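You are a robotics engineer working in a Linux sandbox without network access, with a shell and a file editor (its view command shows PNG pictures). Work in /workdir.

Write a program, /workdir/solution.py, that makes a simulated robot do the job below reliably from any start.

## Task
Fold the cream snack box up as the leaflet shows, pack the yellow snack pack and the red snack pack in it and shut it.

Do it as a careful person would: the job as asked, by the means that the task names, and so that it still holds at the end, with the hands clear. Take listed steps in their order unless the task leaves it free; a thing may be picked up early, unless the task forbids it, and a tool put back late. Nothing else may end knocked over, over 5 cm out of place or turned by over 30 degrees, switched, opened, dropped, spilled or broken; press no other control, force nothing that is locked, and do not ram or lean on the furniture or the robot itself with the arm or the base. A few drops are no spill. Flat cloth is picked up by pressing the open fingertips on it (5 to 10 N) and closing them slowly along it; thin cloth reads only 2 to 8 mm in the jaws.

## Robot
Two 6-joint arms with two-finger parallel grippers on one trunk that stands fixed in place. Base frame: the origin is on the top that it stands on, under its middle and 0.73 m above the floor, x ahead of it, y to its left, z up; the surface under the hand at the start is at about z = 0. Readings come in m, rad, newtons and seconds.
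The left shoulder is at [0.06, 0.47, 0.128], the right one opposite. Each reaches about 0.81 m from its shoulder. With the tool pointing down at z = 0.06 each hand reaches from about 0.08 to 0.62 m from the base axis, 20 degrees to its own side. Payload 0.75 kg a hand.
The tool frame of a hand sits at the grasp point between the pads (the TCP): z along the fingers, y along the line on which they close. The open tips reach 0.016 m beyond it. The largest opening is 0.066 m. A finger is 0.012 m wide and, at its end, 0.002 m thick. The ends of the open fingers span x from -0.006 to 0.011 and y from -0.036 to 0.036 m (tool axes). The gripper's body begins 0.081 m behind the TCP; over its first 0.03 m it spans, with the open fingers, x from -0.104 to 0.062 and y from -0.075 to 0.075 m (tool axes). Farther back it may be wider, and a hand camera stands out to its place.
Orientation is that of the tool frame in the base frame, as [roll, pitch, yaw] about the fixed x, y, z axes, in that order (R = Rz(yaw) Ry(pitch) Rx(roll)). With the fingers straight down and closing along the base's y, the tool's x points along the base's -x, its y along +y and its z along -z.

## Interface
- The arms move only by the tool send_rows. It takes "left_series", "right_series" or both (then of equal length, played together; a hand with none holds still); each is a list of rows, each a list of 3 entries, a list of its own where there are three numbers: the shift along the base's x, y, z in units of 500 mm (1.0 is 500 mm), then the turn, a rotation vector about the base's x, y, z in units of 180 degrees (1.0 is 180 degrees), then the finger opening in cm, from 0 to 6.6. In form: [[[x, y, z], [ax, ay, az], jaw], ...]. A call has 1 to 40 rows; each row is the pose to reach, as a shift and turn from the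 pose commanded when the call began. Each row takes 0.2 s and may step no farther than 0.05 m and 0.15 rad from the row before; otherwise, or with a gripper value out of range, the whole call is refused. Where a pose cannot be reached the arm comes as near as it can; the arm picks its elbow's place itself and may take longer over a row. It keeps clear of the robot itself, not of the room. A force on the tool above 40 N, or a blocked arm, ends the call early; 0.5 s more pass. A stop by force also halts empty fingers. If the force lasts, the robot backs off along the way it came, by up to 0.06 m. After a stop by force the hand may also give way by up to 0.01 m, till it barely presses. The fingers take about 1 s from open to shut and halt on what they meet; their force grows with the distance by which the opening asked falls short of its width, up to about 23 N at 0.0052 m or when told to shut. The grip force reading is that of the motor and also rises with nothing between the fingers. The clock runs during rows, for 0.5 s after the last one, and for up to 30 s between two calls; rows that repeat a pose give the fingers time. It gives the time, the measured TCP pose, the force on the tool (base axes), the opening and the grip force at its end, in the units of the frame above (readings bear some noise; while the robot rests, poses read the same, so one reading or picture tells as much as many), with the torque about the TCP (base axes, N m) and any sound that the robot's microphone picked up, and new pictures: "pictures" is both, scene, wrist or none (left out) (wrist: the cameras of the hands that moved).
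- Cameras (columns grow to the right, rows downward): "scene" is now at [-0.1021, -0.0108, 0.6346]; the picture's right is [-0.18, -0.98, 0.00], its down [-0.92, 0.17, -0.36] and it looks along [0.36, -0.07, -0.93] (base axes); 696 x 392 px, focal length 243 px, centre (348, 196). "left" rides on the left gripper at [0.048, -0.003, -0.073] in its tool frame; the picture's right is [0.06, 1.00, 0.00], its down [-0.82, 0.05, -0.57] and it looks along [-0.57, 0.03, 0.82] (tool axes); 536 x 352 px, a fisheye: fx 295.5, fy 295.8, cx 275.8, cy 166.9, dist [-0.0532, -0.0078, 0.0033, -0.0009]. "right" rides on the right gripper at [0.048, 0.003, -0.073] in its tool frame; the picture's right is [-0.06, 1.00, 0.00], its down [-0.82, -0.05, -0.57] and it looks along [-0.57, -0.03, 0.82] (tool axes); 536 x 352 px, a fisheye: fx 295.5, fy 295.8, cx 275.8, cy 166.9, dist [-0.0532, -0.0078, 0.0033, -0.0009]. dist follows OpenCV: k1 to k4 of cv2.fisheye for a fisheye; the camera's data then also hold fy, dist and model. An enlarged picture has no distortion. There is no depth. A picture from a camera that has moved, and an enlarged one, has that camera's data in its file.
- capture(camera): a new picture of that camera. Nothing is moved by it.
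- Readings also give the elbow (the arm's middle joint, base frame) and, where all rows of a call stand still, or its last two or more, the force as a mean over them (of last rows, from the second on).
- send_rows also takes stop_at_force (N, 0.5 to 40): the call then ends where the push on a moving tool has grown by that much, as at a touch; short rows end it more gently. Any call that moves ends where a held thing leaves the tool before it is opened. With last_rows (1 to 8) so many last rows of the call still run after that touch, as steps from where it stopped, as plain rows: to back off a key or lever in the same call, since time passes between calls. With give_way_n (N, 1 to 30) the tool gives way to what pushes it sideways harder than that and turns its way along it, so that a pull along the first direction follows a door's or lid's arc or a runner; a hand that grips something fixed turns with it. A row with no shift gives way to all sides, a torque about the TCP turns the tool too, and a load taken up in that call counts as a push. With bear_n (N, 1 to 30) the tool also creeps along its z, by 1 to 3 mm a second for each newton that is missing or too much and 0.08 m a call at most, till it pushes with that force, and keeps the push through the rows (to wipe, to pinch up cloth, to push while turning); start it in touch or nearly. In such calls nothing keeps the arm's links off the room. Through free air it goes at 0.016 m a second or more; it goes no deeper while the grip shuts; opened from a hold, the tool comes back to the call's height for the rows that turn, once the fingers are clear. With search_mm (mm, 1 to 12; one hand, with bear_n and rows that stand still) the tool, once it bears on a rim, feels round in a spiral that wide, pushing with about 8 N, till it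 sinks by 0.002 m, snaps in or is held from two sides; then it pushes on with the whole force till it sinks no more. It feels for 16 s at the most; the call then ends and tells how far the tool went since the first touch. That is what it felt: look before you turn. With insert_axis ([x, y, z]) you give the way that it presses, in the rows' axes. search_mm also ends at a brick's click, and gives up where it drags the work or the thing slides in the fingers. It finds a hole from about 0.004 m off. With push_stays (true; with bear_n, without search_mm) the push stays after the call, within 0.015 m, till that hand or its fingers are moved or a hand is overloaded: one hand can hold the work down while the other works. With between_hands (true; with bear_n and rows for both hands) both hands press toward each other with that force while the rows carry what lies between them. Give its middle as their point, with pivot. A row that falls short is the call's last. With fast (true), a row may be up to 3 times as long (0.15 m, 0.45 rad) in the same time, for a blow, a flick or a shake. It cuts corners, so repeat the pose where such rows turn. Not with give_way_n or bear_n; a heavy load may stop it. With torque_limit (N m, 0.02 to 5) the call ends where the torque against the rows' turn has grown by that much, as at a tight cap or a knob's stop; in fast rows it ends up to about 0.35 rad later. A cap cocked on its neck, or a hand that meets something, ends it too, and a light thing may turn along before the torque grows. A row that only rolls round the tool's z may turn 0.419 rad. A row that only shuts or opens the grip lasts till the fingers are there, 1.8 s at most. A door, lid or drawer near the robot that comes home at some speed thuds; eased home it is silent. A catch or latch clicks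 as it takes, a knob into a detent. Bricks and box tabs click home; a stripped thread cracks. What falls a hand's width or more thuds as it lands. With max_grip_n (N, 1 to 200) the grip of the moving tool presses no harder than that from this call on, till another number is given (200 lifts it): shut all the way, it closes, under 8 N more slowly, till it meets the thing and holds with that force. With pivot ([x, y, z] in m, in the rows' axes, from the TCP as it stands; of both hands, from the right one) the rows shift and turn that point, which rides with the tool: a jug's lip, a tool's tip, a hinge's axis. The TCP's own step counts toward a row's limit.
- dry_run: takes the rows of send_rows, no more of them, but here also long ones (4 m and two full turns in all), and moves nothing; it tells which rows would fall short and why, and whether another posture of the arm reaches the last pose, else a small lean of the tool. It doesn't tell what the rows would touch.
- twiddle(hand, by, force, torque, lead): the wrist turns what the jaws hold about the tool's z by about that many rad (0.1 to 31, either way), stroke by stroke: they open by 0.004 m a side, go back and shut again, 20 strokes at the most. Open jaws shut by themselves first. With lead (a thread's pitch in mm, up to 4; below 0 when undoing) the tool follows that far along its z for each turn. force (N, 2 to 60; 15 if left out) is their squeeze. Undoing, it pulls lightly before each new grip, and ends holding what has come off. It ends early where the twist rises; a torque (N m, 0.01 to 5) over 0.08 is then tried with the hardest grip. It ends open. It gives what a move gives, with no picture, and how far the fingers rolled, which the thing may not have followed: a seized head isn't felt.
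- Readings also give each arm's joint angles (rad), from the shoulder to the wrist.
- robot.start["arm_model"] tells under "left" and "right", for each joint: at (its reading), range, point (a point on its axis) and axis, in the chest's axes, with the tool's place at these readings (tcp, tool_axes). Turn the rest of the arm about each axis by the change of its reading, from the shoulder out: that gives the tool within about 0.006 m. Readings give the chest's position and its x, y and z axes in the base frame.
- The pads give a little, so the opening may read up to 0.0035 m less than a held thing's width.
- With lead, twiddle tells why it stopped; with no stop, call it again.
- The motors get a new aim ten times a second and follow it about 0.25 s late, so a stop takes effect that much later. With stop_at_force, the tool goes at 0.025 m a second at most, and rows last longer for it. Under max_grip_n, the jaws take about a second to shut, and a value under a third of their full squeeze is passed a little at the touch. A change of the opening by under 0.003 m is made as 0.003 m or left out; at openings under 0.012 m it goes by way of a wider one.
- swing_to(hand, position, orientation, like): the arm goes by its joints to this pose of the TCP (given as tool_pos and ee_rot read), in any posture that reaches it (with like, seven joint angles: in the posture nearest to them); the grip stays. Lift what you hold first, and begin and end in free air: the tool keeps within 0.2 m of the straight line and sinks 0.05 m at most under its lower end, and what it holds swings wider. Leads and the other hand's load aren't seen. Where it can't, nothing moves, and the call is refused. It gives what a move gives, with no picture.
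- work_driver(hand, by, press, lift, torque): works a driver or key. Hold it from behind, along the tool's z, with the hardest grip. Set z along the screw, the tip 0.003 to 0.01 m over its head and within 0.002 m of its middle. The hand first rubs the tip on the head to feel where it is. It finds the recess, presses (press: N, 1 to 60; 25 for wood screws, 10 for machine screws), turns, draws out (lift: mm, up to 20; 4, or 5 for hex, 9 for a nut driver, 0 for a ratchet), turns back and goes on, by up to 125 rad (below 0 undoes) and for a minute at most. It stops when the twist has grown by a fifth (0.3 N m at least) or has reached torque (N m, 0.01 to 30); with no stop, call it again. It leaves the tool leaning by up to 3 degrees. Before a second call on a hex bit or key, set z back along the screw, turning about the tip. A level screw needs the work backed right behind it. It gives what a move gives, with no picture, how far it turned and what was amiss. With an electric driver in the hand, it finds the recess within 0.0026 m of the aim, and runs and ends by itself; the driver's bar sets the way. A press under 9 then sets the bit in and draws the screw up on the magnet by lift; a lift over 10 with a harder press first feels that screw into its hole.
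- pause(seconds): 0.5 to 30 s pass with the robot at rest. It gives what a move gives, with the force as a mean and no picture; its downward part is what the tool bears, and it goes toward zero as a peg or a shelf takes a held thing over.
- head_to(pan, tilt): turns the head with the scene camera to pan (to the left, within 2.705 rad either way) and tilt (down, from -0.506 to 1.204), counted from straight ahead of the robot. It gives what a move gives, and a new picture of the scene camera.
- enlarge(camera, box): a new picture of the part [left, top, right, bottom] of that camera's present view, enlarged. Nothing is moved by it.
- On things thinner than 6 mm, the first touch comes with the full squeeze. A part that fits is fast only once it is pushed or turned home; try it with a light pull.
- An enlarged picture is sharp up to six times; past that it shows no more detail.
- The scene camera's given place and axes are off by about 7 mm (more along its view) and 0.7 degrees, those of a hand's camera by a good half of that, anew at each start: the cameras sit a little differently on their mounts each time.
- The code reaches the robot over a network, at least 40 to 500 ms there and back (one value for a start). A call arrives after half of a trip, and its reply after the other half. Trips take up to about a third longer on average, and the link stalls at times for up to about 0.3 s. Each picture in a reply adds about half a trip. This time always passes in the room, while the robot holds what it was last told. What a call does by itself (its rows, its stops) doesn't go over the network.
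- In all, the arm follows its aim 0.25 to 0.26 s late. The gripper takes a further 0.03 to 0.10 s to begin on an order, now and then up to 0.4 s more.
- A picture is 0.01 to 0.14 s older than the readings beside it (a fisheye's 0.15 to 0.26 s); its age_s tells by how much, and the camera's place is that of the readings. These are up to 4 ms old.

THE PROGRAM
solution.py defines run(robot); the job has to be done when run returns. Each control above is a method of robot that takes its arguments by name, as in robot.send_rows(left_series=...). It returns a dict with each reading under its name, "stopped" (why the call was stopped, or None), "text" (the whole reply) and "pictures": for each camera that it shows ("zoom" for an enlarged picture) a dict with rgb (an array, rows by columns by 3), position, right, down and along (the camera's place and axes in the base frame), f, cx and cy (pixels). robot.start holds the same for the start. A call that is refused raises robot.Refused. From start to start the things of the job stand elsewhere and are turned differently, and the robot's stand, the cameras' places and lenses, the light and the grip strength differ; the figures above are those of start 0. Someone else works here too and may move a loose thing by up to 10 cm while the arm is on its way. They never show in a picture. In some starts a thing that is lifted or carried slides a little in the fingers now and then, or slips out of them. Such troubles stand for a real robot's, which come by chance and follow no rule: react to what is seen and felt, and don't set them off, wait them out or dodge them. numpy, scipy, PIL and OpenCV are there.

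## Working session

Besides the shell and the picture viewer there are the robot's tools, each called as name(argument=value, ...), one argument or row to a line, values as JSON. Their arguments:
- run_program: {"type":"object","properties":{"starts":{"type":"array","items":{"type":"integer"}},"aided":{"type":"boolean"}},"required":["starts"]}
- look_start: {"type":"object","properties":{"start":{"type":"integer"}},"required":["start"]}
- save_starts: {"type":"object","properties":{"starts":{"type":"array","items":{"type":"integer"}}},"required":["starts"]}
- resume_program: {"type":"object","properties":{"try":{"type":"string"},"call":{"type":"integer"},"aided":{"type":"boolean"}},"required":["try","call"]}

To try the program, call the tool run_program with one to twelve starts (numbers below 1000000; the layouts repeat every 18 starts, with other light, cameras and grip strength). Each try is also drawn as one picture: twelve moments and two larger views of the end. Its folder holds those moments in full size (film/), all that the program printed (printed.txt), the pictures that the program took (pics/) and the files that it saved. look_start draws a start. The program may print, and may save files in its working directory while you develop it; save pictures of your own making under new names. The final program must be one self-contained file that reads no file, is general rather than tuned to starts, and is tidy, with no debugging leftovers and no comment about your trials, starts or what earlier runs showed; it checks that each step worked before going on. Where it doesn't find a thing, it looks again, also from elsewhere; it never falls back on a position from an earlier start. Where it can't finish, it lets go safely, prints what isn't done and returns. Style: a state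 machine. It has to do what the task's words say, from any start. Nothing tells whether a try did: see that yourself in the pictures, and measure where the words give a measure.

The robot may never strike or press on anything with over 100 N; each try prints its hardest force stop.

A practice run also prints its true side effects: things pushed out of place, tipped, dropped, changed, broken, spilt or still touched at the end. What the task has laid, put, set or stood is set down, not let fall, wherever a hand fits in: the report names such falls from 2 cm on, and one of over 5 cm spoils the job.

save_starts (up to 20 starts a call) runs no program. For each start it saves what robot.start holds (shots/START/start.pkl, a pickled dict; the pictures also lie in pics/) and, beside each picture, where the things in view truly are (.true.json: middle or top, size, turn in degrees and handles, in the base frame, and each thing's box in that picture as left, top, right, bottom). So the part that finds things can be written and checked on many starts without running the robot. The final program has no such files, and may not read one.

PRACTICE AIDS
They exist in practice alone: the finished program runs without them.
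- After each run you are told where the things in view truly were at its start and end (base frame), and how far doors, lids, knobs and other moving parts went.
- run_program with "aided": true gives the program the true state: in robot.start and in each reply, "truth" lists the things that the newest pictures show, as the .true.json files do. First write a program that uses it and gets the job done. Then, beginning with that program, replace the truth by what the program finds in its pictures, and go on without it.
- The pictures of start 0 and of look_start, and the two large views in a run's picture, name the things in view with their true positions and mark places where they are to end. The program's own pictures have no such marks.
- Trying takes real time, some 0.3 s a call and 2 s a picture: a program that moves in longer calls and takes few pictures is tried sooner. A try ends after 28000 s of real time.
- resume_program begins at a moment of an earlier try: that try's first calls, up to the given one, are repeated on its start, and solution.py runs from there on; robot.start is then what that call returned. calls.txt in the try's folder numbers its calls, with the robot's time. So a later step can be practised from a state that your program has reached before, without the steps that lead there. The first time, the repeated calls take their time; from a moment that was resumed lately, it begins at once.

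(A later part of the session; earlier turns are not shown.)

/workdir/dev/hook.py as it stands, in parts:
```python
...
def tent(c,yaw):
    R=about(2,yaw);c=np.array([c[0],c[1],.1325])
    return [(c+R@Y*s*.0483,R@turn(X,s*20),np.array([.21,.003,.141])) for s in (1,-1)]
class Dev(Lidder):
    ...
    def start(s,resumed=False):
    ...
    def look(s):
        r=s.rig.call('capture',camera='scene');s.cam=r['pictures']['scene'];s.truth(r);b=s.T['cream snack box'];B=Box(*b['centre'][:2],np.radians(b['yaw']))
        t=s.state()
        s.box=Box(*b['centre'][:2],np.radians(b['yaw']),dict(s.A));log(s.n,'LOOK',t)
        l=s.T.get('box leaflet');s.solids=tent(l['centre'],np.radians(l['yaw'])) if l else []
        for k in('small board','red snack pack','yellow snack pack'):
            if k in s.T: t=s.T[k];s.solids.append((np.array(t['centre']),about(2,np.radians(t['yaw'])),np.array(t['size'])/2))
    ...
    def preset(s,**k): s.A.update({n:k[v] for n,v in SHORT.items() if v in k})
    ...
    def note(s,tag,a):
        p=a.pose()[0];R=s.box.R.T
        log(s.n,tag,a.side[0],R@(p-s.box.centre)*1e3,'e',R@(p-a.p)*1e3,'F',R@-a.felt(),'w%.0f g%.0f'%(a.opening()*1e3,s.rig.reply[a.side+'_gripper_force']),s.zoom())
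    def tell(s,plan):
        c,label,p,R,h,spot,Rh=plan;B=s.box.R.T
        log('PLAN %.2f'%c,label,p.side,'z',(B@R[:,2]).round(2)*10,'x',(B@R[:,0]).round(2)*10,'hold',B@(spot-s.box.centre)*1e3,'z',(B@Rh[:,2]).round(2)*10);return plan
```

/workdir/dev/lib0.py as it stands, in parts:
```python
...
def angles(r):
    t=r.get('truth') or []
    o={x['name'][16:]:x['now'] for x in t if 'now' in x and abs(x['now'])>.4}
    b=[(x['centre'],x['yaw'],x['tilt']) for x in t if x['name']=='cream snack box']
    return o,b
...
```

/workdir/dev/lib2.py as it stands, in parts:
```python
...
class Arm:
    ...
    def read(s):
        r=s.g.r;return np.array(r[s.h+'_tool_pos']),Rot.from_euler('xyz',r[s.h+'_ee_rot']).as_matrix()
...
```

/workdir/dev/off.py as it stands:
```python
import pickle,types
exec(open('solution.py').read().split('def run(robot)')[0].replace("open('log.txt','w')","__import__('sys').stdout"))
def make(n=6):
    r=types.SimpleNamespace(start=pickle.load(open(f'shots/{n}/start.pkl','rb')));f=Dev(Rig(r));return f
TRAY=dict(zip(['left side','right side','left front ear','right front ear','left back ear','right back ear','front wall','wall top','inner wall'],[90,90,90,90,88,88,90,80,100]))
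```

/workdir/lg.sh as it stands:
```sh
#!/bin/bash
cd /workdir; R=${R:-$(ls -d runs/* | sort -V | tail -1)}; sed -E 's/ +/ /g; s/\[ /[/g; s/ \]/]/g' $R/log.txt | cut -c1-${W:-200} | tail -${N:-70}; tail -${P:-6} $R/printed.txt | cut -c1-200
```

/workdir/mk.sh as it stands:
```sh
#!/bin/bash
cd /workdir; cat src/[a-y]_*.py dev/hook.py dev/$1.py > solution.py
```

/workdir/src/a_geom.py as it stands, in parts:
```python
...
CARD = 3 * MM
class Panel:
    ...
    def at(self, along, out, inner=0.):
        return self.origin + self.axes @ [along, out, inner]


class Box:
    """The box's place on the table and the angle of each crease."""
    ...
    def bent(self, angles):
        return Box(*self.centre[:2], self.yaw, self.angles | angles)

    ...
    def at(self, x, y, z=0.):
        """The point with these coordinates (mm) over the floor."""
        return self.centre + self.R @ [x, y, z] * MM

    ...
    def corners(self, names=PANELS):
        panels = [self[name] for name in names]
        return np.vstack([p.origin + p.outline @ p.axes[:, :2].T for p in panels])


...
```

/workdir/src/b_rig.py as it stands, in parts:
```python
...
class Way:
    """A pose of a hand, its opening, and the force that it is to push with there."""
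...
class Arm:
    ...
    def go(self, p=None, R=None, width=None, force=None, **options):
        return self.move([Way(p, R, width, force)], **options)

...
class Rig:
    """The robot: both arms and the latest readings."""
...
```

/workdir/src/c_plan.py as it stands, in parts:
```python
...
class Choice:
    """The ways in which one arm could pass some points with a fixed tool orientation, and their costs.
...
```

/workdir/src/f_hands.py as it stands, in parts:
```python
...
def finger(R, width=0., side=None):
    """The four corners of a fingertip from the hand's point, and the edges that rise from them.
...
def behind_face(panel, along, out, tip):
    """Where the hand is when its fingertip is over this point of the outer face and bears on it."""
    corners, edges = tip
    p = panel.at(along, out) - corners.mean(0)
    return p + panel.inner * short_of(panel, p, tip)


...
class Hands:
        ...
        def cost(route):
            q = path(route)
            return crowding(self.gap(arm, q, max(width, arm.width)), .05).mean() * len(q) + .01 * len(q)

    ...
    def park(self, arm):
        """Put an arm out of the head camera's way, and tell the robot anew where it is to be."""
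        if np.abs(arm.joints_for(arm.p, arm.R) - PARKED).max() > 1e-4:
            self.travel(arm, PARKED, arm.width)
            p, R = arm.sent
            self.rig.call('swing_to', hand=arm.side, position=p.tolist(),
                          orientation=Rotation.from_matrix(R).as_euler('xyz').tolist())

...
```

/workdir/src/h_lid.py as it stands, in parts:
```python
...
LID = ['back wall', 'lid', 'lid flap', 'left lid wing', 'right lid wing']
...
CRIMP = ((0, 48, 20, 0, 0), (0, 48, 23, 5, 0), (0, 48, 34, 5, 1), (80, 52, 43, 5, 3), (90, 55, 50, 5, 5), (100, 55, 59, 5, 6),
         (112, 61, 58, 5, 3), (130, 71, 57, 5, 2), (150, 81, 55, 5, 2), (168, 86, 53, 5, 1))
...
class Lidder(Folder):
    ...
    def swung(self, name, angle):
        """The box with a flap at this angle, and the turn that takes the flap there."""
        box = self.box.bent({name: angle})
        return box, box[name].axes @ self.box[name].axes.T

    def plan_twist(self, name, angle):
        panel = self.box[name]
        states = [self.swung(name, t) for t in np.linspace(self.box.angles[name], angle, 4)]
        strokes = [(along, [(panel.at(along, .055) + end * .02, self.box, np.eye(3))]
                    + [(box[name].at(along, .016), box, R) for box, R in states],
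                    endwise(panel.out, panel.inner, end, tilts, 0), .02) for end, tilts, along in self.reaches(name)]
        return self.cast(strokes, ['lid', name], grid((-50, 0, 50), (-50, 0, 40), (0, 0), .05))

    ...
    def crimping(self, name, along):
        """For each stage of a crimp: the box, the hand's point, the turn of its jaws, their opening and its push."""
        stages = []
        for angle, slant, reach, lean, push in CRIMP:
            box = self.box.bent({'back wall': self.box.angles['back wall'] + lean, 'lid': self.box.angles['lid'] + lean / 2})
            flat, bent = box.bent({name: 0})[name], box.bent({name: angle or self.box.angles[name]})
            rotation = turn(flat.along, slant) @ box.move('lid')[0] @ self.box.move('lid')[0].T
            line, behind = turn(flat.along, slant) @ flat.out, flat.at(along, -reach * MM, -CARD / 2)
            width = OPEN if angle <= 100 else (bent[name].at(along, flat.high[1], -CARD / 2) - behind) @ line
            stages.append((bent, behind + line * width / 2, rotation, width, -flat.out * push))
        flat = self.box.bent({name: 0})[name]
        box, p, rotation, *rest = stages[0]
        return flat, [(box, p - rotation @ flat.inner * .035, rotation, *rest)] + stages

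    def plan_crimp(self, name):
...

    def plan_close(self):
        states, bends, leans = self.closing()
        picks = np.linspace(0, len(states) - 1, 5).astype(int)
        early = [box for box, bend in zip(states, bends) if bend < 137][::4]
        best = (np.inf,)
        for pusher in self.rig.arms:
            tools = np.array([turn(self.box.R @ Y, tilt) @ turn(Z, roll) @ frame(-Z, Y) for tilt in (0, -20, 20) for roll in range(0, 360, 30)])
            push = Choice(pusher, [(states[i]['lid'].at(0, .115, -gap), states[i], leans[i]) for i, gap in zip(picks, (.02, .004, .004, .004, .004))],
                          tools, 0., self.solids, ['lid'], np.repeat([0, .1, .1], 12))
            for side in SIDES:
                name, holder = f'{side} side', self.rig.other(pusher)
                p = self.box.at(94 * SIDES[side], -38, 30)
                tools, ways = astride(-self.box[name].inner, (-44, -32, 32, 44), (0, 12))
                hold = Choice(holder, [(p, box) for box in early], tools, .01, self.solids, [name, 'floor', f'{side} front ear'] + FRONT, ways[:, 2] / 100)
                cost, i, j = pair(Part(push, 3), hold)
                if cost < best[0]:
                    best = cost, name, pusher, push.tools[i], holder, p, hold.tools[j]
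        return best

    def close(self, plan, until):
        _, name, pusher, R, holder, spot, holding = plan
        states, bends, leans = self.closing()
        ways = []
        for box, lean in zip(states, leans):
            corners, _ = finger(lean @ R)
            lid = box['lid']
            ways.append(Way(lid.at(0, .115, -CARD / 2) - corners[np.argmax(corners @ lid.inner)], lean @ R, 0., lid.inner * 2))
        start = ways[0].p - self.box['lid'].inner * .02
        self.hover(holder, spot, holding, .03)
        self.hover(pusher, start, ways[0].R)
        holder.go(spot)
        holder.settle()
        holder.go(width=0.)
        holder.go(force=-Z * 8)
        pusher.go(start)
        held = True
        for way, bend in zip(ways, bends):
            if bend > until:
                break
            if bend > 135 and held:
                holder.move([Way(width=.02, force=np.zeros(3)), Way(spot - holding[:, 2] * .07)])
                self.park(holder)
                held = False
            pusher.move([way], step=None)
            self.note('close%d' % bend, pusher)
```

```bash
cd /workdir && python - <<'E'
s=open('src/h_lid.py').read()
s=s.replace("""        box = self.box.bent({name: angle})
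        return box, box[name].axes""","""        back = (angle - self.box.angles[name]) * .16 * (name == 'lid flap')
        box = self.box.bent({name: angle, 'back wall': self.box.angles['back wall'] - back})
        return box, box[name].axes""")
s=s.replace("""        for angle, slant, reach, lean, push in CRIMP:
""","""        for angle, slant, reach, lean, push in CRIMP:
            slant -= np.clip(64 - self.box.angles[name], 0, 10) * (angle < 90)
""")
open('src/h_lid.py','w').write(s)
E
./mk.sh e36; cat > dev/o1.py <<'E'
exec(open('dev/off.py').read())
f=make();f.solids=tent((.461,-.215),np.radians(-86))
def cast(strokes,touched,spots):
    return min((Choice(a,keys,tools,w,f.solids,touched,c,keep=3).cost[0],a.side[0]) for a in f.rig.arms for l,keys,fam,w in strokes for tools,c in [fam(a)])
f.cast=cast
N=('left lid wing','right lid wing','lid flap')
for L in (21,):
  for yaw in (105,120,135,150,165,180,195,210,235):
    print(yaw,end=': ')
    for x,y in ((.17,-.2),(.17,-.1),(.17,-.02),(.22,-.15),(.22,-.05)):
        f.box=Box(x,y,np.radians(yaw),TRAY|{'back wall':42,'lid':L}|{n:92 for n in N[:2]})
        a='%.1f%s'%f.plan_twist(N[2],125)
        f.box=f.box.bent({N[2]:62})
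        print(a+'/%.1f%s'%f.plan_crimp(N[2]),end='  ')
    print()
E
python dev/o1.py
```

```text
105: 0.1r/0.4r  0.2r/0.3r  5.4r/0.4r  0.0r/0.0r  0.2r/0.0r  
120: 0.1r/1.2r  0.0r/0.0r  0.2r/0.0r  0.0r/0.0r  0.2r/0.0r  
135: 0.2r/3.1r  0.2r/0.0r  0.3r/0.0r  0.3r/0.0r  0.5r/0.0r  
150: 6.9r/18.7r  0.6r/0.1r  0.8r/0.0r  1.1r/4.3r  1.8r/0.2r  
165: 13.3l/18.6r  1.7r/0.5r  5.3r/0.4r  0.6r/0.4r  2.7r/0.2r  
180: 2.8r/3.3r  0.5r/0.0r  1.1r/0.1r  0.2r/0.0r  0.5r/0.0r  
195: 0.4r/1.2r  0.2r/0.0r  0.4r/0.0r  0.0r/0.1r  0.2r/0.0r  
210: 0.2r/0.4r  0.0r/0.1r  0.2r/0.0r  0.0r/0.4r  0.0r/0.4r  
235: 0.3r/1.2r  0.2r/1.4r  0.2r/1.6r  3.1r/3.3r  4.7r/5.5r  
```

resume_program(
  try="066_start6",
  call=767,
  aided=true,
)

```text
start 6: the program ran to its end; ended at 1485 s after 73 calls; force stops 0; side effects: none; picture: runs/067_start6/film.png
truly, at the start (base frame, m): cream snack box middle [0.135, -0.14, 0.002], turned -180.0 degrees; yellow snack pack middle [0.164, 0.227, 0.02], turned -94.0 degrees; cream snack box inside top [0.135, -0.142, 0.003], turned -180.0 degrees; red snack pack middle [0.16, 0.133, 0.02], turned -90.0 degrees; box leaflet middle [0.461, -0.215, 0.133], turned -86.0 degrees; cream snack box left side middle [0.255, -0.139, 0.002], turned to 0.0 degrees (shut 90.0, open 0.0); cream snack box left back ear middle [0.255, -0.251, 0.002], turned to 0.0 degrees (shut 90.0, open 0.0); cream snack box left front ear middle [0.254, -0.027, 0.002], turned to -0.0 degrees (shut 90.0, open 0.0); small board middle [0.162, 0.18, 0.005], turned -92.0 degrees; cream snack box back wall middle [0.135, -0.252, 0.002], turned to -0.0 degrees (shut 90.0, open 0.0); cream snack box front wall middle [0.135, -0.028, 0.002], turned to -0.0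 degrees (shut 90.0, open 0.0); cream snack box inner wall middle [0.134, 0.03, 0.002], turned to -0.0 degrees (shut 90.0, open 0.0); cream snack box left lid wing middle [0.245, -0.362, 0.002], turned to 0.0 degrees (shut 90.0, open 0.0); cream snack box wall top middle [0.135, 0.001, 0.002], turned to -0.0 degrees (shut 90.0, open 0.0); cream snack box lid middle [0.136, -0.359, 0.002], turned to 0.0 degrees (shut 90.0, open 0.0); cream snack box right side middle [0.015, -0.14, 0.002], turned to 0.0 degrees (shut 90.0, open 0.0)
truly, at the end (base frame, m): cream snack box middle [0.21, -0.062, 0.002], turned -170.0 degrees; yellow snack pack middle [0.164, 0.227, 0.02], turned -94.0 degrees; cream snack box inside top [0.21, -0.064, 0.003], turned -170.0 degrees; red snack pack middle [0.16, 0.133, 0.02], turned -90.0 degrees; cream snack box lid flap middle [0.255, -0.314, 0.126], turned to 102.7 degrees (shut 90.0, open 0.0); cream snack box left lid wing middle [0.33, -0.237, 0.088], turned to 93.6 degrees (shut 90.0, open 0.0); box leaflet middle [0.461, -0.215, 0.133], turned -86.0 degrees; cream snack box lid middle [0.245, -0.259, 0.07], turned to -0.8 degrees (shut 90.0, open 0.0); cream snack box right lid wing middle [0.159, -0.268, 0.088], turned to 101.5 degrees (shut 90.0, open 0.0)
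truly, parts that move: cream snack box left side turns from 90 (shut) to 0 (open) degrees: 0 at the start, 0 to 89.5 on the way, 89.4 at the end; cream snack box left back ear turns from 90 (shut) to 0 (open) degrees: 0 at the start, 0 to 88.5 on the way, 88.2 at the end; cream snack box left front ear turns from 90 (shut) to 0 (open) degrees: -0 at the start, -0 to -0 on the way, -0 at the end; cream snack box back wall turns from 90 (shut) to 0 (open) degrees: -0 at the start, -0 to 51.3 on the way, 31.4 at the end; cream snack box front wall turns from 90 (shut) to 0 (open) degrees: -0 at the start, -0 to 89.7 on the way, 89.5 at the end; cream snack box inner wall turns from 90 (shut) to 0 (open) degrees: -0 at the start, -0 to 100.9 on the way, 99.7 at the end; cream snack box left lid wing turns from 90 (shut) to 0 (open) degrees: 0 at the start, 0 to 158 on the way, 93.6 at the end; cream snack box wall top turns from 90 (shut) to 0 (open) degrees: -0 at the start, -0 to 79.6 on the way, 79.4 at the end
```

```bash
cd /workdir && ./lg.sh
```

```text
1 LOOK LS90 RS90 LF90 RF90 LB88 RB86 F90 T80 I99 B42 L21 P1.1 LW94 RW102 @211,-73,2 -170/0
6 LOOK LS90 RS90 LF90 RF90 LB88 RB86 F90 T80 I99 B42 L21 P1.1 LW94 RW102 @211,-73,2 -170/0
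PLAN 0.32 0.0 right z [-3.1 -4. -8.6] x [9.5 -1.3 -2.8] hold [-50. 0. 3.] z [-0.5 2.5 -9.7]
11 taken r [-0.2 202.8 193.9] e [-0.2 0.2 -1.] F [0.1 -0. -0.4] w6 g0 B42 L21 P1.1 LW94 RW102 @211,-74,1 -170/0
13 twist43 r [0.3 213.8 184.3] e [0.3 -0.8 2.5] F [-0.4 -1.5 0.4] w7 g5 B35 L25 P26 LW94 RW102 @211,-74,1 -170/0
15 twist85 r [-0.1 226.6 162.5] e [-0.1 0.8 1.3] F [-1.1 -2.2 -1.5] w6 g2 B24 L28 P72 LW94 RW102 @211,-74,1 -170/0
!! 17 stopped in row 5 (right hand): the held thing left the tool; the commanded pose is now the measured one
18 twist128 r [-0.5 238.4 138.9] e [-0.5 -0.2 4.] F [0.1 -0.7 -2.2] w6 g2 B20 L25 P115 LW94 RW102 @211,-74,2 -170/0
left B26 L21 P66 LW94 RW102 @209,-61,2 -170/0
31 LOOK B26 L21 P66 LW94 RW102 @209,-61,2 -170/0
PLAN 0.02 0.0 right z [-0. -7.3 6.8] x [10. -0. 0.] hold [0. 55. 3.] z [-0.2 2.6 -9.7]
38 crimp(0, 48, 20, 0, 0) w66 r [0.2 229.7 159.2] e [0.2 0.9 -1.] F [2. -1. 1.1] w66 g0 B26 L21 P66 LW94 RW102 @209,-61,1 -170/0
40 crimp(0, 48, 23, 5, 0) w66 r [-0. 207.6 172.6] e [-0. 1.4 -0.4] F [-0.8 -0.7 2.1] w66 g0 B32 L21 P66 LW94 RW102 @209,-61,1 -170/0
42 crimp(0, 48, 34, 5, 1) w66 r [0.8 200.2 163.] e [0.8 0.3 -1.1] F [0.2 -0.1 -1.5] w66 g0 B33 L21 P66 LW94 RW102 @209,-61,1 -170/0
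44 crimp(80, 52, 43, 5, 3) w66 r [2. 193.7 154.5] e [2. 1.3 -1.8] F [-0.4 -3.4 -1.4] w66 g0 B32 L21 P69 LW94 RW102 @209,-61,1 -170/0
46 crimp(90, 55, 50, 5, 5) w66 r [1.2 188.7 147.3] e [1.2 2.1 -2.8] F [-0.1 -2.4 0.6] w66 g0 B30 L22 P78 LW94 RW102 @209,-61,1 -170/0
48 crimp(100, 55, 59, 5, 6) w66 r [0.4 185.1 138.9] e [0.4 3.7 -3.8] F [-0.1 -6.1 -4.2] w66 g0 B29 L22 P90 LW94 RW102 @209,-61,1 -170/0
50 crimp(112, 61, 58, 5, 3) w50 r [0.9 182.1 134.8] e [0.9 1.5 -3.5] F [0.6 1. 4.1] w51 g4 B48 L-2.3 P114 LW94 RW102 @209,-61,1 -170/0
!! 52 stopped in row 2 (right hand): the held thing left the tool; the commanded pose is now the measured one
53 crimp(130, 71, 57, 5, 2) w36 r [1.4 181.6 127.5] e [1.4 0.6 -3.3] F [0.3 2.5 5.6] w38 g5 B49 L-3.7 P129 LW94 RW102 @209,-61,1 -170/0
55 crimp(150, 81, 55, 5, 2) w19 r [1.4 184. 122.8] e [1.4 -1.1 -1.4] F [-0.6 2.2 0.1] w21 g4 B51 L-4.7 P153 LW94 RW102 @209,-62,1 -170/0
!! 57 stopped in row 2 (right hand): the held thing left the tool; the commanded pose is now the measured one
58 crimp(168, 86, 53, 5, 1) w7 r [0.2 190. 120.6] e [0.2 -1. 0.1] F [-1.3 -0.1 0.2] w7 g3 B49 P172 LW94 RW102 @209,-62,1 -170/0
60 held r [-0.5 189.6 121.4] e [-0.5 -1.4 0.9] F [-0.8 1.7 0.] w7 g2 B49 P172 LW94 RW102 @210,-62,1 -170/0
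left B31 L-0.8 P103 RW102 @210,-62,2 -170/0
73 LOOK B31 L-0.8 P103 LW94 RW102 @210,-62,2 -170/0
```

```bash
cd /workdir && python - <<'E'
s=open('src/h_lid.py').read()
s=s.replace("""            corners, _ = finger(lean @ R)
            lid = box['lid']
            ways.append(Way(lid.at(0, .115, -CARD / 2) - corners[np.argmax(corners @ lid.inner)], lean @ R, 0., lid.inner * 2))
""","""            lid = box['lid']
            ways.append(Way(behind_face(lid, 0, .12, finger(lean @ R)), lean @ R, 0., lid.inner * 2))
""")
s=s.replace("""[(states[i]['lid'].at(0, .115, -gap), states[i], leans[i]) for i, gap in zip(picks, (.02, .004, .004, .004, .004))]""",
"""[(behind_face(states[i]['lid'], 0, .12, finger(leans[i] @ tools[0])) - states[i]['lid'].inner * gap, states[i], leans[i]) for i, gap in zip(picks, (.02, .004, .004, .004, .004))]""")
s=s.replace("tools, 0., self.solids, ['lid'], np.repeat","tools, 0., self.solids, ['lid', 'lid flap'], np.repeat")
s=s.replace("            self.note('close%d' % bend, pusher)","            if int(bend) % 3 == 0 or bend > 125: self.note('close%d' % bend, pusher)")
open('src/h_lid.py','w').write(s)
E
cat > dev/e37.py <<'E'
def run(robot):
    f=Dev(Rig(robot));f.preset(LS=90,RS=90,LF=90,RF=90,LB=88,RB=86,F=90,T=80,I=99,B=31,L=0,RW=102,LW=94,P=103);f.start(True)
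    f.HIDE='LF RF F T I'.split();f.PARTS=3;f.ZY=60
    p=f.tell(f.plan_close());f.close(p,181);a=p[2]
    for F in (6,12):
        a.go(force=-Z*F);f.note('down',a)
    a.go(a.p+Z*.01,force=np.zeros(3));f.note('up10',a)
    a.go(a.p+Z*.02);f.note('up30',a)
    a.go(a.p+Z*.04);f.note('up70',a)
    f.park(a);f.look()
E
./mk.sh e37
```

```text
(no output)
```

resume_program(
  try="067_start6",
  call=840,
  aided=true,
)

```text
start 6: the program ran to its end; ended at 1542 s after 78 calls; force stops 0; side effects: none; picture: runs/068_start6/film.png
truly, at the start (base frame, m): cream snack box middle [0.135, -0.14, 0.002], turned -180.0 degrees; yellow snack pack middle [0.164, 0.227, 0.02], turned -94.0 degrees; cream snack box inside top [0.135, -0.142, 0.003], turned -180.0 degrees; red snack pack middle [0.16, 0.133, 0.02], turned -90.0 degrees; box leaflet middle [0.461, -0.215, 0.133], turned -86.0 degrees; cream snack box left side middle [0.255, -0.139, 0.002], turned to 0.0 degrees (shut 90.0, open 0.0); cream snack box left back ear middle [0.255, -0.251, 0.002], turned to 0.0 degrees (shut 90.0, open 0.0); cream snack box left front ear middle [0.254, -0.027, 0.002], turned to -0.0 degrees (shut 90.0, open 0.0); small board middle [0.162, 0.18, 0.005], turned -92.0 degrees; cream snack box back wall middle [0.135, -0.252, 0.002], turned to -0.0 degrees (shut 90.0, open 0.0); cream snack box front wall middle [0.135, -0.028, 0.002], turned to -0.0 degrees (shut 90.0, open 0.0); cream snack box inner wall middle [0.134, 0.03, 0.002], turned to -0.0 degrees (shut 90.0, open 0.0); cream snack box left lid wing middle [0.245, -0.362, 0.002], turned to 0.0 degrees (shut 90.0, open 0.0); cream snack box wall top middle [0.135, 0.001, 0.002], turned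 to -0.0 degrees (shut 90.0, open 0.0); cream snack box lid middle [0.136, -0.359, 0.002], turned to 0.0 degrees (shut 90.0, open 0.0); cream snack box right side middle [0.015, -0.14, 0.002], turned to 0.0 degrees (shut 90.0, open 0.0)
truly, at the end (base frame, m): cream snack box middle [0.209, -0.052, 0.002], turned -171.0 degrees; yellow snack pack middle [0.164, 0.227, 0.02], turned -94.0 degrees; cream snack box inside top [0.209, -0.054, 0.003], turned -171.0 degrees; red snack pack middle [0.16, 0.133, 0.02], turned -90.0 degrees; cream snack box lid flap middle [0.254, -0.341, 0.048], turned to 102.3 degrees (shut 90.0, open 0.0); box leaflet middle [0.461, -0.215, 0.133], turned -86.0 degrees; cream snack box left lid wing middle [0.33, -0.255, 0.04], turned to 93.6 degrees (shut 90.0, open 0.0); cream snack box lid middle [0.242, -0.267, 0.02], turned to -5.8 degrees (shut 90.0, open 0.0); cream snack box right lid wing middle [0.158, -0.282, 0.04], turned to 101.5 degrees (shut 90.0, open 0.0)
truly, parts that move: cream snack box left side turns from 90 (shut) to 0 (open) degrees: 0 at the start, 0 to 89.4 on the way, 88.5 at the end; cream snack box left back ear turns from 90 (shut) to 0 (open) degrees: 0 at the start, 0 to 88.4 on the way, 88.2 at the end; cream snack box left front ear turns from 90 (shut) to 0 (open) degrees: -0 at the start, -0 to 89.9 on the way, 89.9 at the end; cream snack box back wall turns from 90 (shut) to 0 (open) degrees: -0 at the start, -0 to 51.3 on the way, 11.6 at the end; cream snack box front wall turns from 90 (shut) to 0 (open) degrees: -0 at the start, -0 to 89.6 on the way, 89.6 at the end; cream snack box inner wall turns from 90 (shut) to 0 (open) degrees: -0 at the start, -0 to 99.7 on the way, 99.7 at the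 end; cream snack box left lid wing turns from 90 (shut) to 0 (open) degrees: 0 at the start, 0 to 93.7 on the way, 93.6 at the end; cream snack box wall top turns from 90 (shut) to 0 (open) degrees: -0 at the start, -0 to 79.4 on the way, 79.4 at the end
```

```bash
cd /workdir && ./lg.sh
```

```text
1 LOOK LS90 RS90 LF90 RF90 LB88 RB86 F90 T80 I99 B31 L-0.8 P103 LW94 RW102 @210,-62,2 -170/0
6 LOOK LS90 RS90 LF90 RF90 LB88 RB86 F90 T80 I99 B31 L-0.8 P103 LW94 RW102 @210,-62,2 -170/0
PLAN 0.13 left side right z [0. 0. -10.] x [9.8 -1.7 0.] hold [-94. -38. 30.] z [1.8 5.3 -8.3]
16 close30 r [-0.2 249.7 59.4] e [-0.2 -1.2 0.3] F [-1.2 0.2 1.6] w0 g17 LS88 LB88 B7.4 L-5.9 P119 LW94 RW102 @207,-51,16 -172/9
18 close36 r [0.1 241.9 78.] e [0.1 -0.6 0.3] F [-1. -0.3 2.] w0 g17 LS88 LB88 B9.2 L-6.1 P102 LW94 RW102 @206,-52,17 -171/9
30 close99 r [0.5 89.5 168.] e [0.5 -1.3 1.2] F [-1.3 -1.4 0.7] w0 g16 LS88 RS90 LB88 RB86 B9.2 L-6.1 RW102 @206,-53,17 -171/9
32 close105 r [0.2 75.1 166.6] e [0.2 -0.6 0.9] F [-1.7 -1.4 0.6] w0 g17 LS88 RS90 LB88 RB86 B9.2 L-6.1 RW102 @206,-53,17 -171/9
34 close111 r [0.8 60.9 164.2] e [0.8 -0.1 1.1] F [-0.6 -2. 0.5] w0 g17 LS88 RS90 LB88 RB86 B9.2 L-6.1 RW102 @206,-53,17 -171/9
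36 close117 r [0.3 45.7 160.2] e [0.3 -0.8 0.9] F [-0.3 -1.4 0.2] w0 g17 LS88 RS90 LB88 RB86 B9.2 L-6.1 RW102 @206,-53,17 -171/9
38 close123 r [1.5 32.3 155.] e [1.5 -0.3 1.] F [-1.9 -2. 0.1] w0 g17 LS88 RS90 LB88 RB86 B9.2 L-6.1 RW102 @206,-53,17 -171/9
40 close128 r [1. 21.3 147.9] e [1. 0.9 0.3] F [-1.1 -1.1 1.4] w0 g16 LS88 RS90 LB88 RB86 B9.2 L-6.1 RW102 @206,-53,17 -171/9
42 close134 r [1.9 10.1 139.5] e [1.9 1.4 -0.5] F [-1.6 -2.8 0.6] w0 g17 LS88 RS90 LB88 RB86 B9.2 L-6.1 @206,-54,17 -171/9
47 close140 r [1.4 -0.3 131.4] e [1.4 1.7 -0.1] F [-1.1 -2.2 0.5] w0 g17 LS88 RS90 LB88 RB86 B12 L-5.8 RW102 @209,-52,2 -171/0
49 close144 r [1.6 -6. 123.8] e [1.6 2. -1.1] F [-1.3 -2.4 -0.1] w0 g17 LS88 RS90 LB88 RB86 B12 L-5.8 RW102 @209,-52,2 -171/0
51 close148 r [0.7 -12.7 116.6] e [0.7 0.8 -1.3] F [-1.4 -2.6 1.5] w0 g17 LS88 RS90 LB88 RB86 B12 L-5.8 RW102 @209,-52,2 -171/0
53 close152 r [0.1 -17.8 109.4] e [0.1 0.6 -1.2] F [-1.9 -2. 0.7] w0 g17 LS88 RS90 LB88 RB86 B12 L-5.8 RW102 @209,-52,2 -171/0
55 close157 r [0.1 -23.9 99.9] e [0.1 -0.2 0.] F [-1.3 -2.9 0.4] w0 g16 LS88 RS90 LB88 RB86 B12 L-5.8 RW102 @209,-52,2 -171/0
57 close163 r [-0.7 -27.8 88.3] e [-0.7 0. -0.3] F [-1.7 -3.5 -0.1] w0 g17 LS88 RS90 LB88 RB86 B12 L-5.8 @209,-52,2 -171/0
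59 close168 r [-1.9 -30.4 77.1] e [-1.9 0.4 -0.3] F [-1.5 -2.9 0.6] w0 g17 LS88 RS90 LB88 RB86 B12 L-5.8 @209,-52,2 -171/0
61 close174 r [-1.1 -31.7 64.9] e [-1.1 0.9 -1.2] F [-0.9 -2.7 0.1] w0 g17 LS88 RS90 LB88 RB86 B12 L-5.8 @209,-52,2 -171/0
63 close180 r [-0.5 -33.4 54.2] e [-0.5 -0. -0.4] F [-1.7 -2.6 0.5] w0 g17 LS88 RS90 LB88 RB86 B12 L-5.8 @209,-52,2 -171/0
65 down r [-1.2 -32.9 51.2] e [-1.2 0.5 -3.4] F [-0.3 -1.3 0.7] w0 g17 LS88 RS90 LB88 RB86 B12 L-5.8 @209,-52,2 -171/0
67 down r [-0.6 -32.1 46.4] e [-0.6 1.3 -8.3] F [0.1 0.4 -1.1] w0 g16 LS88 RS90 LB88 RB86 B12 L-5.8 @209,-52,2 -171/0
69 up10 r [0. -33.4 63.9] e [0. 0. -0.7] F [-0.5 0.1 2.4] w0 g17 LS88 RS90 LB88 RB86 B12 L-5.8 @209,-52,2 -171/0
71 up30 r [0.5 -33.9 84.6] e [0.5 -0.5 0.] F [-0.1 0.3 1.5] w0 g17 LS88 RS90 LB88 RB86 B12 L-5.8 @209,-52,2 -171/0
73 up70 r [1. -33.4 125.6] e [1. -0. 1.] F [0. -0.5 2.2] w0 g17 LS88 RS90 LB88 RB86 B12 L-5.8 @209,-52,2 -171/0
78 LOOK LS88 RS90 LB88 RB86 B12 L-5.8 P102 LW94 RW102 @209,-52,2 -171/0
```

```bash
cd /workdir && python - <<'E'
s=open('src/h_lid.py').read()
s=s.replace("""        start = ways[0].p - self.box['lid'].inner * .02
""","""        start = self.clear_behind(ways[0].p)
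""")
s=s.replace("""    def plan_close(self):""","""    def clear_behind(self, p):
        back = self.box.R @ Y
        return p + back * (((self.box.corners(LID) - p) @ back).max() + .022)

    def plan_close(self):""")
s=s.replace("""            push = Choice(pusher, [(behind_face(states[i]['lid'], 0, .12, finger(leans[i] @ tools[0])) - states[i]['lid'].inner * gap, states[i], leans[i]) for i, gap in zip(picks, (.02, .004, .004, .004, .004))],
                          tools,""","""            keys = [(behind_face(states[i]['lid'], 0, .12, finger(leans[i] @ tools[0])) - states[i]['lid'].inner * .004, states[i], leans[i]) for i in picks]
            keys[0] = (self.clear_behind(keys[0][0]), *keys[0][1:])
            push = Choice(pusher, keys, tools,""")
s=s.replace("if int(bend) % 3 == 0 or bend > 125: self.note","if int(bend) % 3 == 0 or bend > 120: self.note")
open('src/h_lid.py','w').write(s)
E
./mk.sh e37
```

```text
(no output)
```

resume_program(
  try="067_start6",
  call=840,
  aided=true,
)

```text
start 6: the program ran to its end; ended at 1541 s after 77 calls; force stops 0; side effects: none; picture: runs/069_start6/film.png
truly, at the start (base frame, m): cream snack box middle [0.135, -0.14, 0.002], turned -180.0 degrees; yellow snack pack middle [0.164, 0.227, 0.02], turned -94.0 degrees; cream snack box inside top [0.135, -0.142, 0.003], turned -180.0 degrees; red snack pack middle [0.16, 0.133, 0.02], turned -90.0 degrees; box leaflet middle [0.461, -0.215, 0.133], turned -86.0 degrees; cream snack box left side middle [0.255, -0.139, 0.002], turned to 0.0 degrees (shut 90.0, open 0.0); cream snack box left back ear middle [0.255, -0.251, 0.002], turned to 0.0 degrees (shut 90.0, open 0.0); cream snack box left front ear middle [0.254, -0.027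, 0.002], turned to -0.0 degrees (shut 90.0, open 0.0); small board middle [0.162, 0.18, 0.005], turned -92.0 degrees; cream snack box back wall middle [0.135, -0.252, 0.002], turned to -0.0 degrees (shut 90.0, open 0.0); cream snack box front wall middle [0.135, -0.028, 0.002], turned to -0.0 degrees (shut 90.0, open 0.0); cream snack box inner wall middle [0.134, 0.03, 0.002], turned to -0.0 degrees (shut 90.0, open 0.0); cream snack box left lid wing middle [0.245, -0.362, 0.002], turned to 0.0 degrees (shut 90.0, open 0.0); cream snack box wall top middle [0.135, 0.001, 0.002], turned to -0.0 degrees (shut 90.0, open 0.0); cream snack box lid middle [0.136, -0.359, 0.002], turned to 0.0 degrees (shut 90.0, open 0.0); cream snack box right side middle [0.015, -0.14, 0.002], turned to 0.0 degrees (shut 90.0, open 0.0)
truly, at the end (base frame, m): cream snack box middle [0.212, -0.009, 0.002], turned -176.0 degrees; yellow snack pack middle [0.164, 0.227, 0.02], turned -94.0 degrees; cream snack box inside top [0.213, -0.01, 0.003], turned -176.0 degrees; red snack pack middle [0.16, 0.133, 0.02], turned -90.0 degrees; box leaflet middle [0.461, -0.215, 0.133], turned -86.0 degrees; cream snack box left lid wing middle [0.306, -0.086, 0.121], turned to 93.4 degrees (shut 90.0, open 0.0); cream snack box lid middle [0.219, -0.112, 0.121], turned to 49.5 degrees (shut 90.0, open 0.0); cream snack box lid flap middle [0.217, -0.078, 0.193], turned to 101.9 degrees (shut 90.0, open 0.0)
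truly, parts that move: cream snack box left side turns from 90 (shut) to 0 (open) degrees: 0 at the start, 0 to 89.5 on the way, 89.5 at the end; cream snack box left back ear turns from 90 (shut) to 0 (open) degrees: 0 at the start, 0 to 90 on the way, 88.8 at the end; cream snack box left front ear turns from 90 (shut) to 0 (open) degrees: -0 at the start, -0 to 89.6 on the way, 89.6 at the end; cream snack box back wall turns from 90 (shut) to 0 (open) degrees: -0 at the start, -0 to 90.5 on the way, 78.3 at the end; cream snack box front wall turns from 90 (shut) to 0 (open) degrees: -0 at the start, -0 to 89.5 on the way, 89.5 at the end; cream snack box inner wall turns from 90 (shut) to 0 (open) degrees: -0 at the start, -0 to 99.7 on the way, 99.6 at the end; cream snack box left lid wing turns from 90 (shut) to 0 (open) degrees: 0 at the start, 0 to 93.6 on the way, 93.4 at the end; cream snack box wall top turns from 90 (shut) to 0 (open) degrees: -0 at the start, -0 to 79.4 on the way, 79.4 at the end
```

```bash
cd /workdir && ./lg.sh
```

```text
1 LOOK LS90 RS90 LF90 RF90 LB88 RB86 F90 T80 I99 B31 L-0.8 P103 LW94 RW102 @210,-62,2 -170/0
6 LOOK LS90 RS90 LF90 RF90 LB88 RB86 F90 T80 I99 B31 L-0.8 P103 LW94 RW102 @210,-62,2 -170/0
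PLAN 0.12 left side right z [0. 0. -10.] x [9.8 -1.7 0.] hold [-94. -38. 30.] z [1.8 5.3 -8.3]
15 close30 r [0.4 250.6 59.2] e [0.4 -0.3 0.] F [1.1 0. 1.7] w0 g17 LS89 LB88 B29 L-2.1 P102 LW94 RW102 @209,-63,19 -170/11
17 close36 r [0.7 241.5 76.9] e [0.7 -1.1 -0.8] F [-0.3 -0.8 2.1] w0 g17 LS89 LB88 B33 L-1.9 P102 LW94 RW102 @209,-63,19 -170/11
29 close99 r [0.3 90.2 167.2] e [0.3 -0.6 0.3] F [-2.2 -1.9 0.8] w0 g16 LS89 LB89 RB89 B82 L12 P102 LW94 RW102 @209,-63,19 -170/11
31 close105 r [0.1 75.7 166.4] e [0.1 -0.1 0.7] F [-1.9 -3.1 1.1] w0 g17 LS89 LB89 RB89 B87 L13 P102 LW94 RW102 @209,-63,19 -170/11
33 close111 r [-1.8 60.9 163.9] e [-1.8 -0.1 0.8] F [-2.4 -3. 0.1] w0 g17 LS89 LB90 RB90 B90 L17 P102 LW94 RW102 @209,-63,19 -170/11
35 close117 r [-0.2 47.8 160.3] e [-0.2 1.3 1.1] F [-1.3 -2. 0.9] w0 g16 LS89 LB90 RB90 B90 L25 P102 LW94 RW102 @209,-63,19 -170/11
37 close123 r [-0.2 33.1 153.9] e [-0.2 0.5 -0.1] F [-1.7 -3.7 0.8] w0 g17 LS89 LB90 RB90 B90 L34 P102 LW94 RW102 @208,-62,19 -171/11
39 close128 r [-0.1 22.8 149.6] e [-0.1 2.5 2.] F [-1.2 -3.4 0.4] w0 g17 LS89 LB90 RB90 B90 L38 P102 LW94 RW102 @209,-57,19 -173/11
41 close134 r [1. 11.1 139.8] e [1. 2.3 -0.3] F [-0.7 -2.8 -0.3] w0 g17 LS89 RS90 RB90 B90 L46 P102 LW94 RW102 @209,-58,18 -173/10
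46 close140 r [0.2 0.4 132.2] e [0.2 2.4 0.7] F [-1.3 -1.9 -0.8] w0 g17 LS89 RS90 LB89 RB90 B88 L34 P102 LW93 RW101 @211,-22,2 -177/0
48 close144 r [0.2 -6.1 125.8] e [0.2 1.9 1.] F [-1.1 -2.9 -0.6] w0 g17 LS89 RS90 LB90 RB90 B90 L36 P102 LW93 RW101 @211,-22,2 -177/0
50 close148 r [-0.8 -12.5 118.8] e [-0.8 0.9 0.9] F [-1.7 -2.2 -1.6] w0 g17 LS89 RS90 LB90 RB90 B90 L41 P102 LW93 RW101 @211,-21,2 -177/0
52 close152 r [-0.7 -17.3 111.8] e [-0.7 1.2 1.2] F [-1.4 -2.7 -1.1] w0 g16 LS89 RS90 LB90 RB90 B90 L46 P102 LW93 RW101 @211,-21,2 -177/0
54 close157 r [-1.4 -24.2 100.6] e [-1.4 -0.5 0.7] F [-1.4 -1.9 -0.3] w0 g17 LS89 RS90 LB90 RB90 B90 L55 P102 LW93 RW101 @211,-21,2 -177/0
56 close163 r [-1.3 -27.9 91.] e [-1.3 -0.1 2.3] F [-1.7 -2.1 -2.4] w0 g17 LS89 RS90 LB90 RB90 B90 L62 P102 LW93 RW101 @211,-22,2 -177/0
58 close168 r [-2. -32.6 80.] e [-2. -1.8 2.5] F [-0.5 -2.1 -1.3] w0 g17 LS89 RS90 LB90 RB90 B90 L70 P102 LW93 RW101 @211,-22,2 -177/0
60 close174 r [-1.7 -33.7 68.3] e [-1.7 -1.1 2.2] F [-0.7 -2. -0.8] w0 g16 LS89 RS90 LB90 RB90 B90 L78 P102 LW93 RW101 @211,-22,2 -177/0
62 close180 r [-1.8 -34.7 56.] e [-1.8 -1.3 1.4] F [-0.8 -1.7 -0.7] w0 g17 LS89 RS90 LB90 RB90 B90 L87 P102 LW93 RW101 @211,-23,2 -177/0
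64 down r [-1.6 -34.6 53.9] e [-1.6 -1.2 -0.7] F [-0.8 -0.2 -0.8] w0 g17 LS89 RS90 LB90 RB90 B90 L89 P102 LW93 RW101 @211,-23,2 -177/0
66 down r [-1.2 -33.5 48.8] e [-1.2 -0.1 -5.8] F [0.9 1.4 -4.] w0 g17 LS90 RS90 LB90 RB90 B90 L92 P102 LW93 RW101 @211,-25,2 -177/0
68 up10 r [-0.1 -33.9 65.1] e [-0.1 -0.5 0.5] F [-0.4 -0.2 1.] w0 g17 LS90 RS90 LB90 RB90 B90 L82 P102 LW93 RW101 @210,-24,1 -177/0
70 up30 r [0.7 -34.1 85.5] e [0.7 -0.7 0.8] F [0.3 -0.1 1.1] w0 g17 LS90 RS90 LB89 RB89 B85 L72 P102 LW93 RW101 @209,-15,2 -177/0
72 up70 r [1.1 -34.1 125.7] e [1.1 -0.7 1.1] F [0.1 -1. 1.2] w0 g17 LS90 RS90 LB89 RB89 B78 L58 P102 LW93 RW101 @208,-8,2 -178/0
77 LOOK LS90 RS90 LB89 RB89 B78 L50 P102 LW93 RW101 @212,-9,2 -176/0
```

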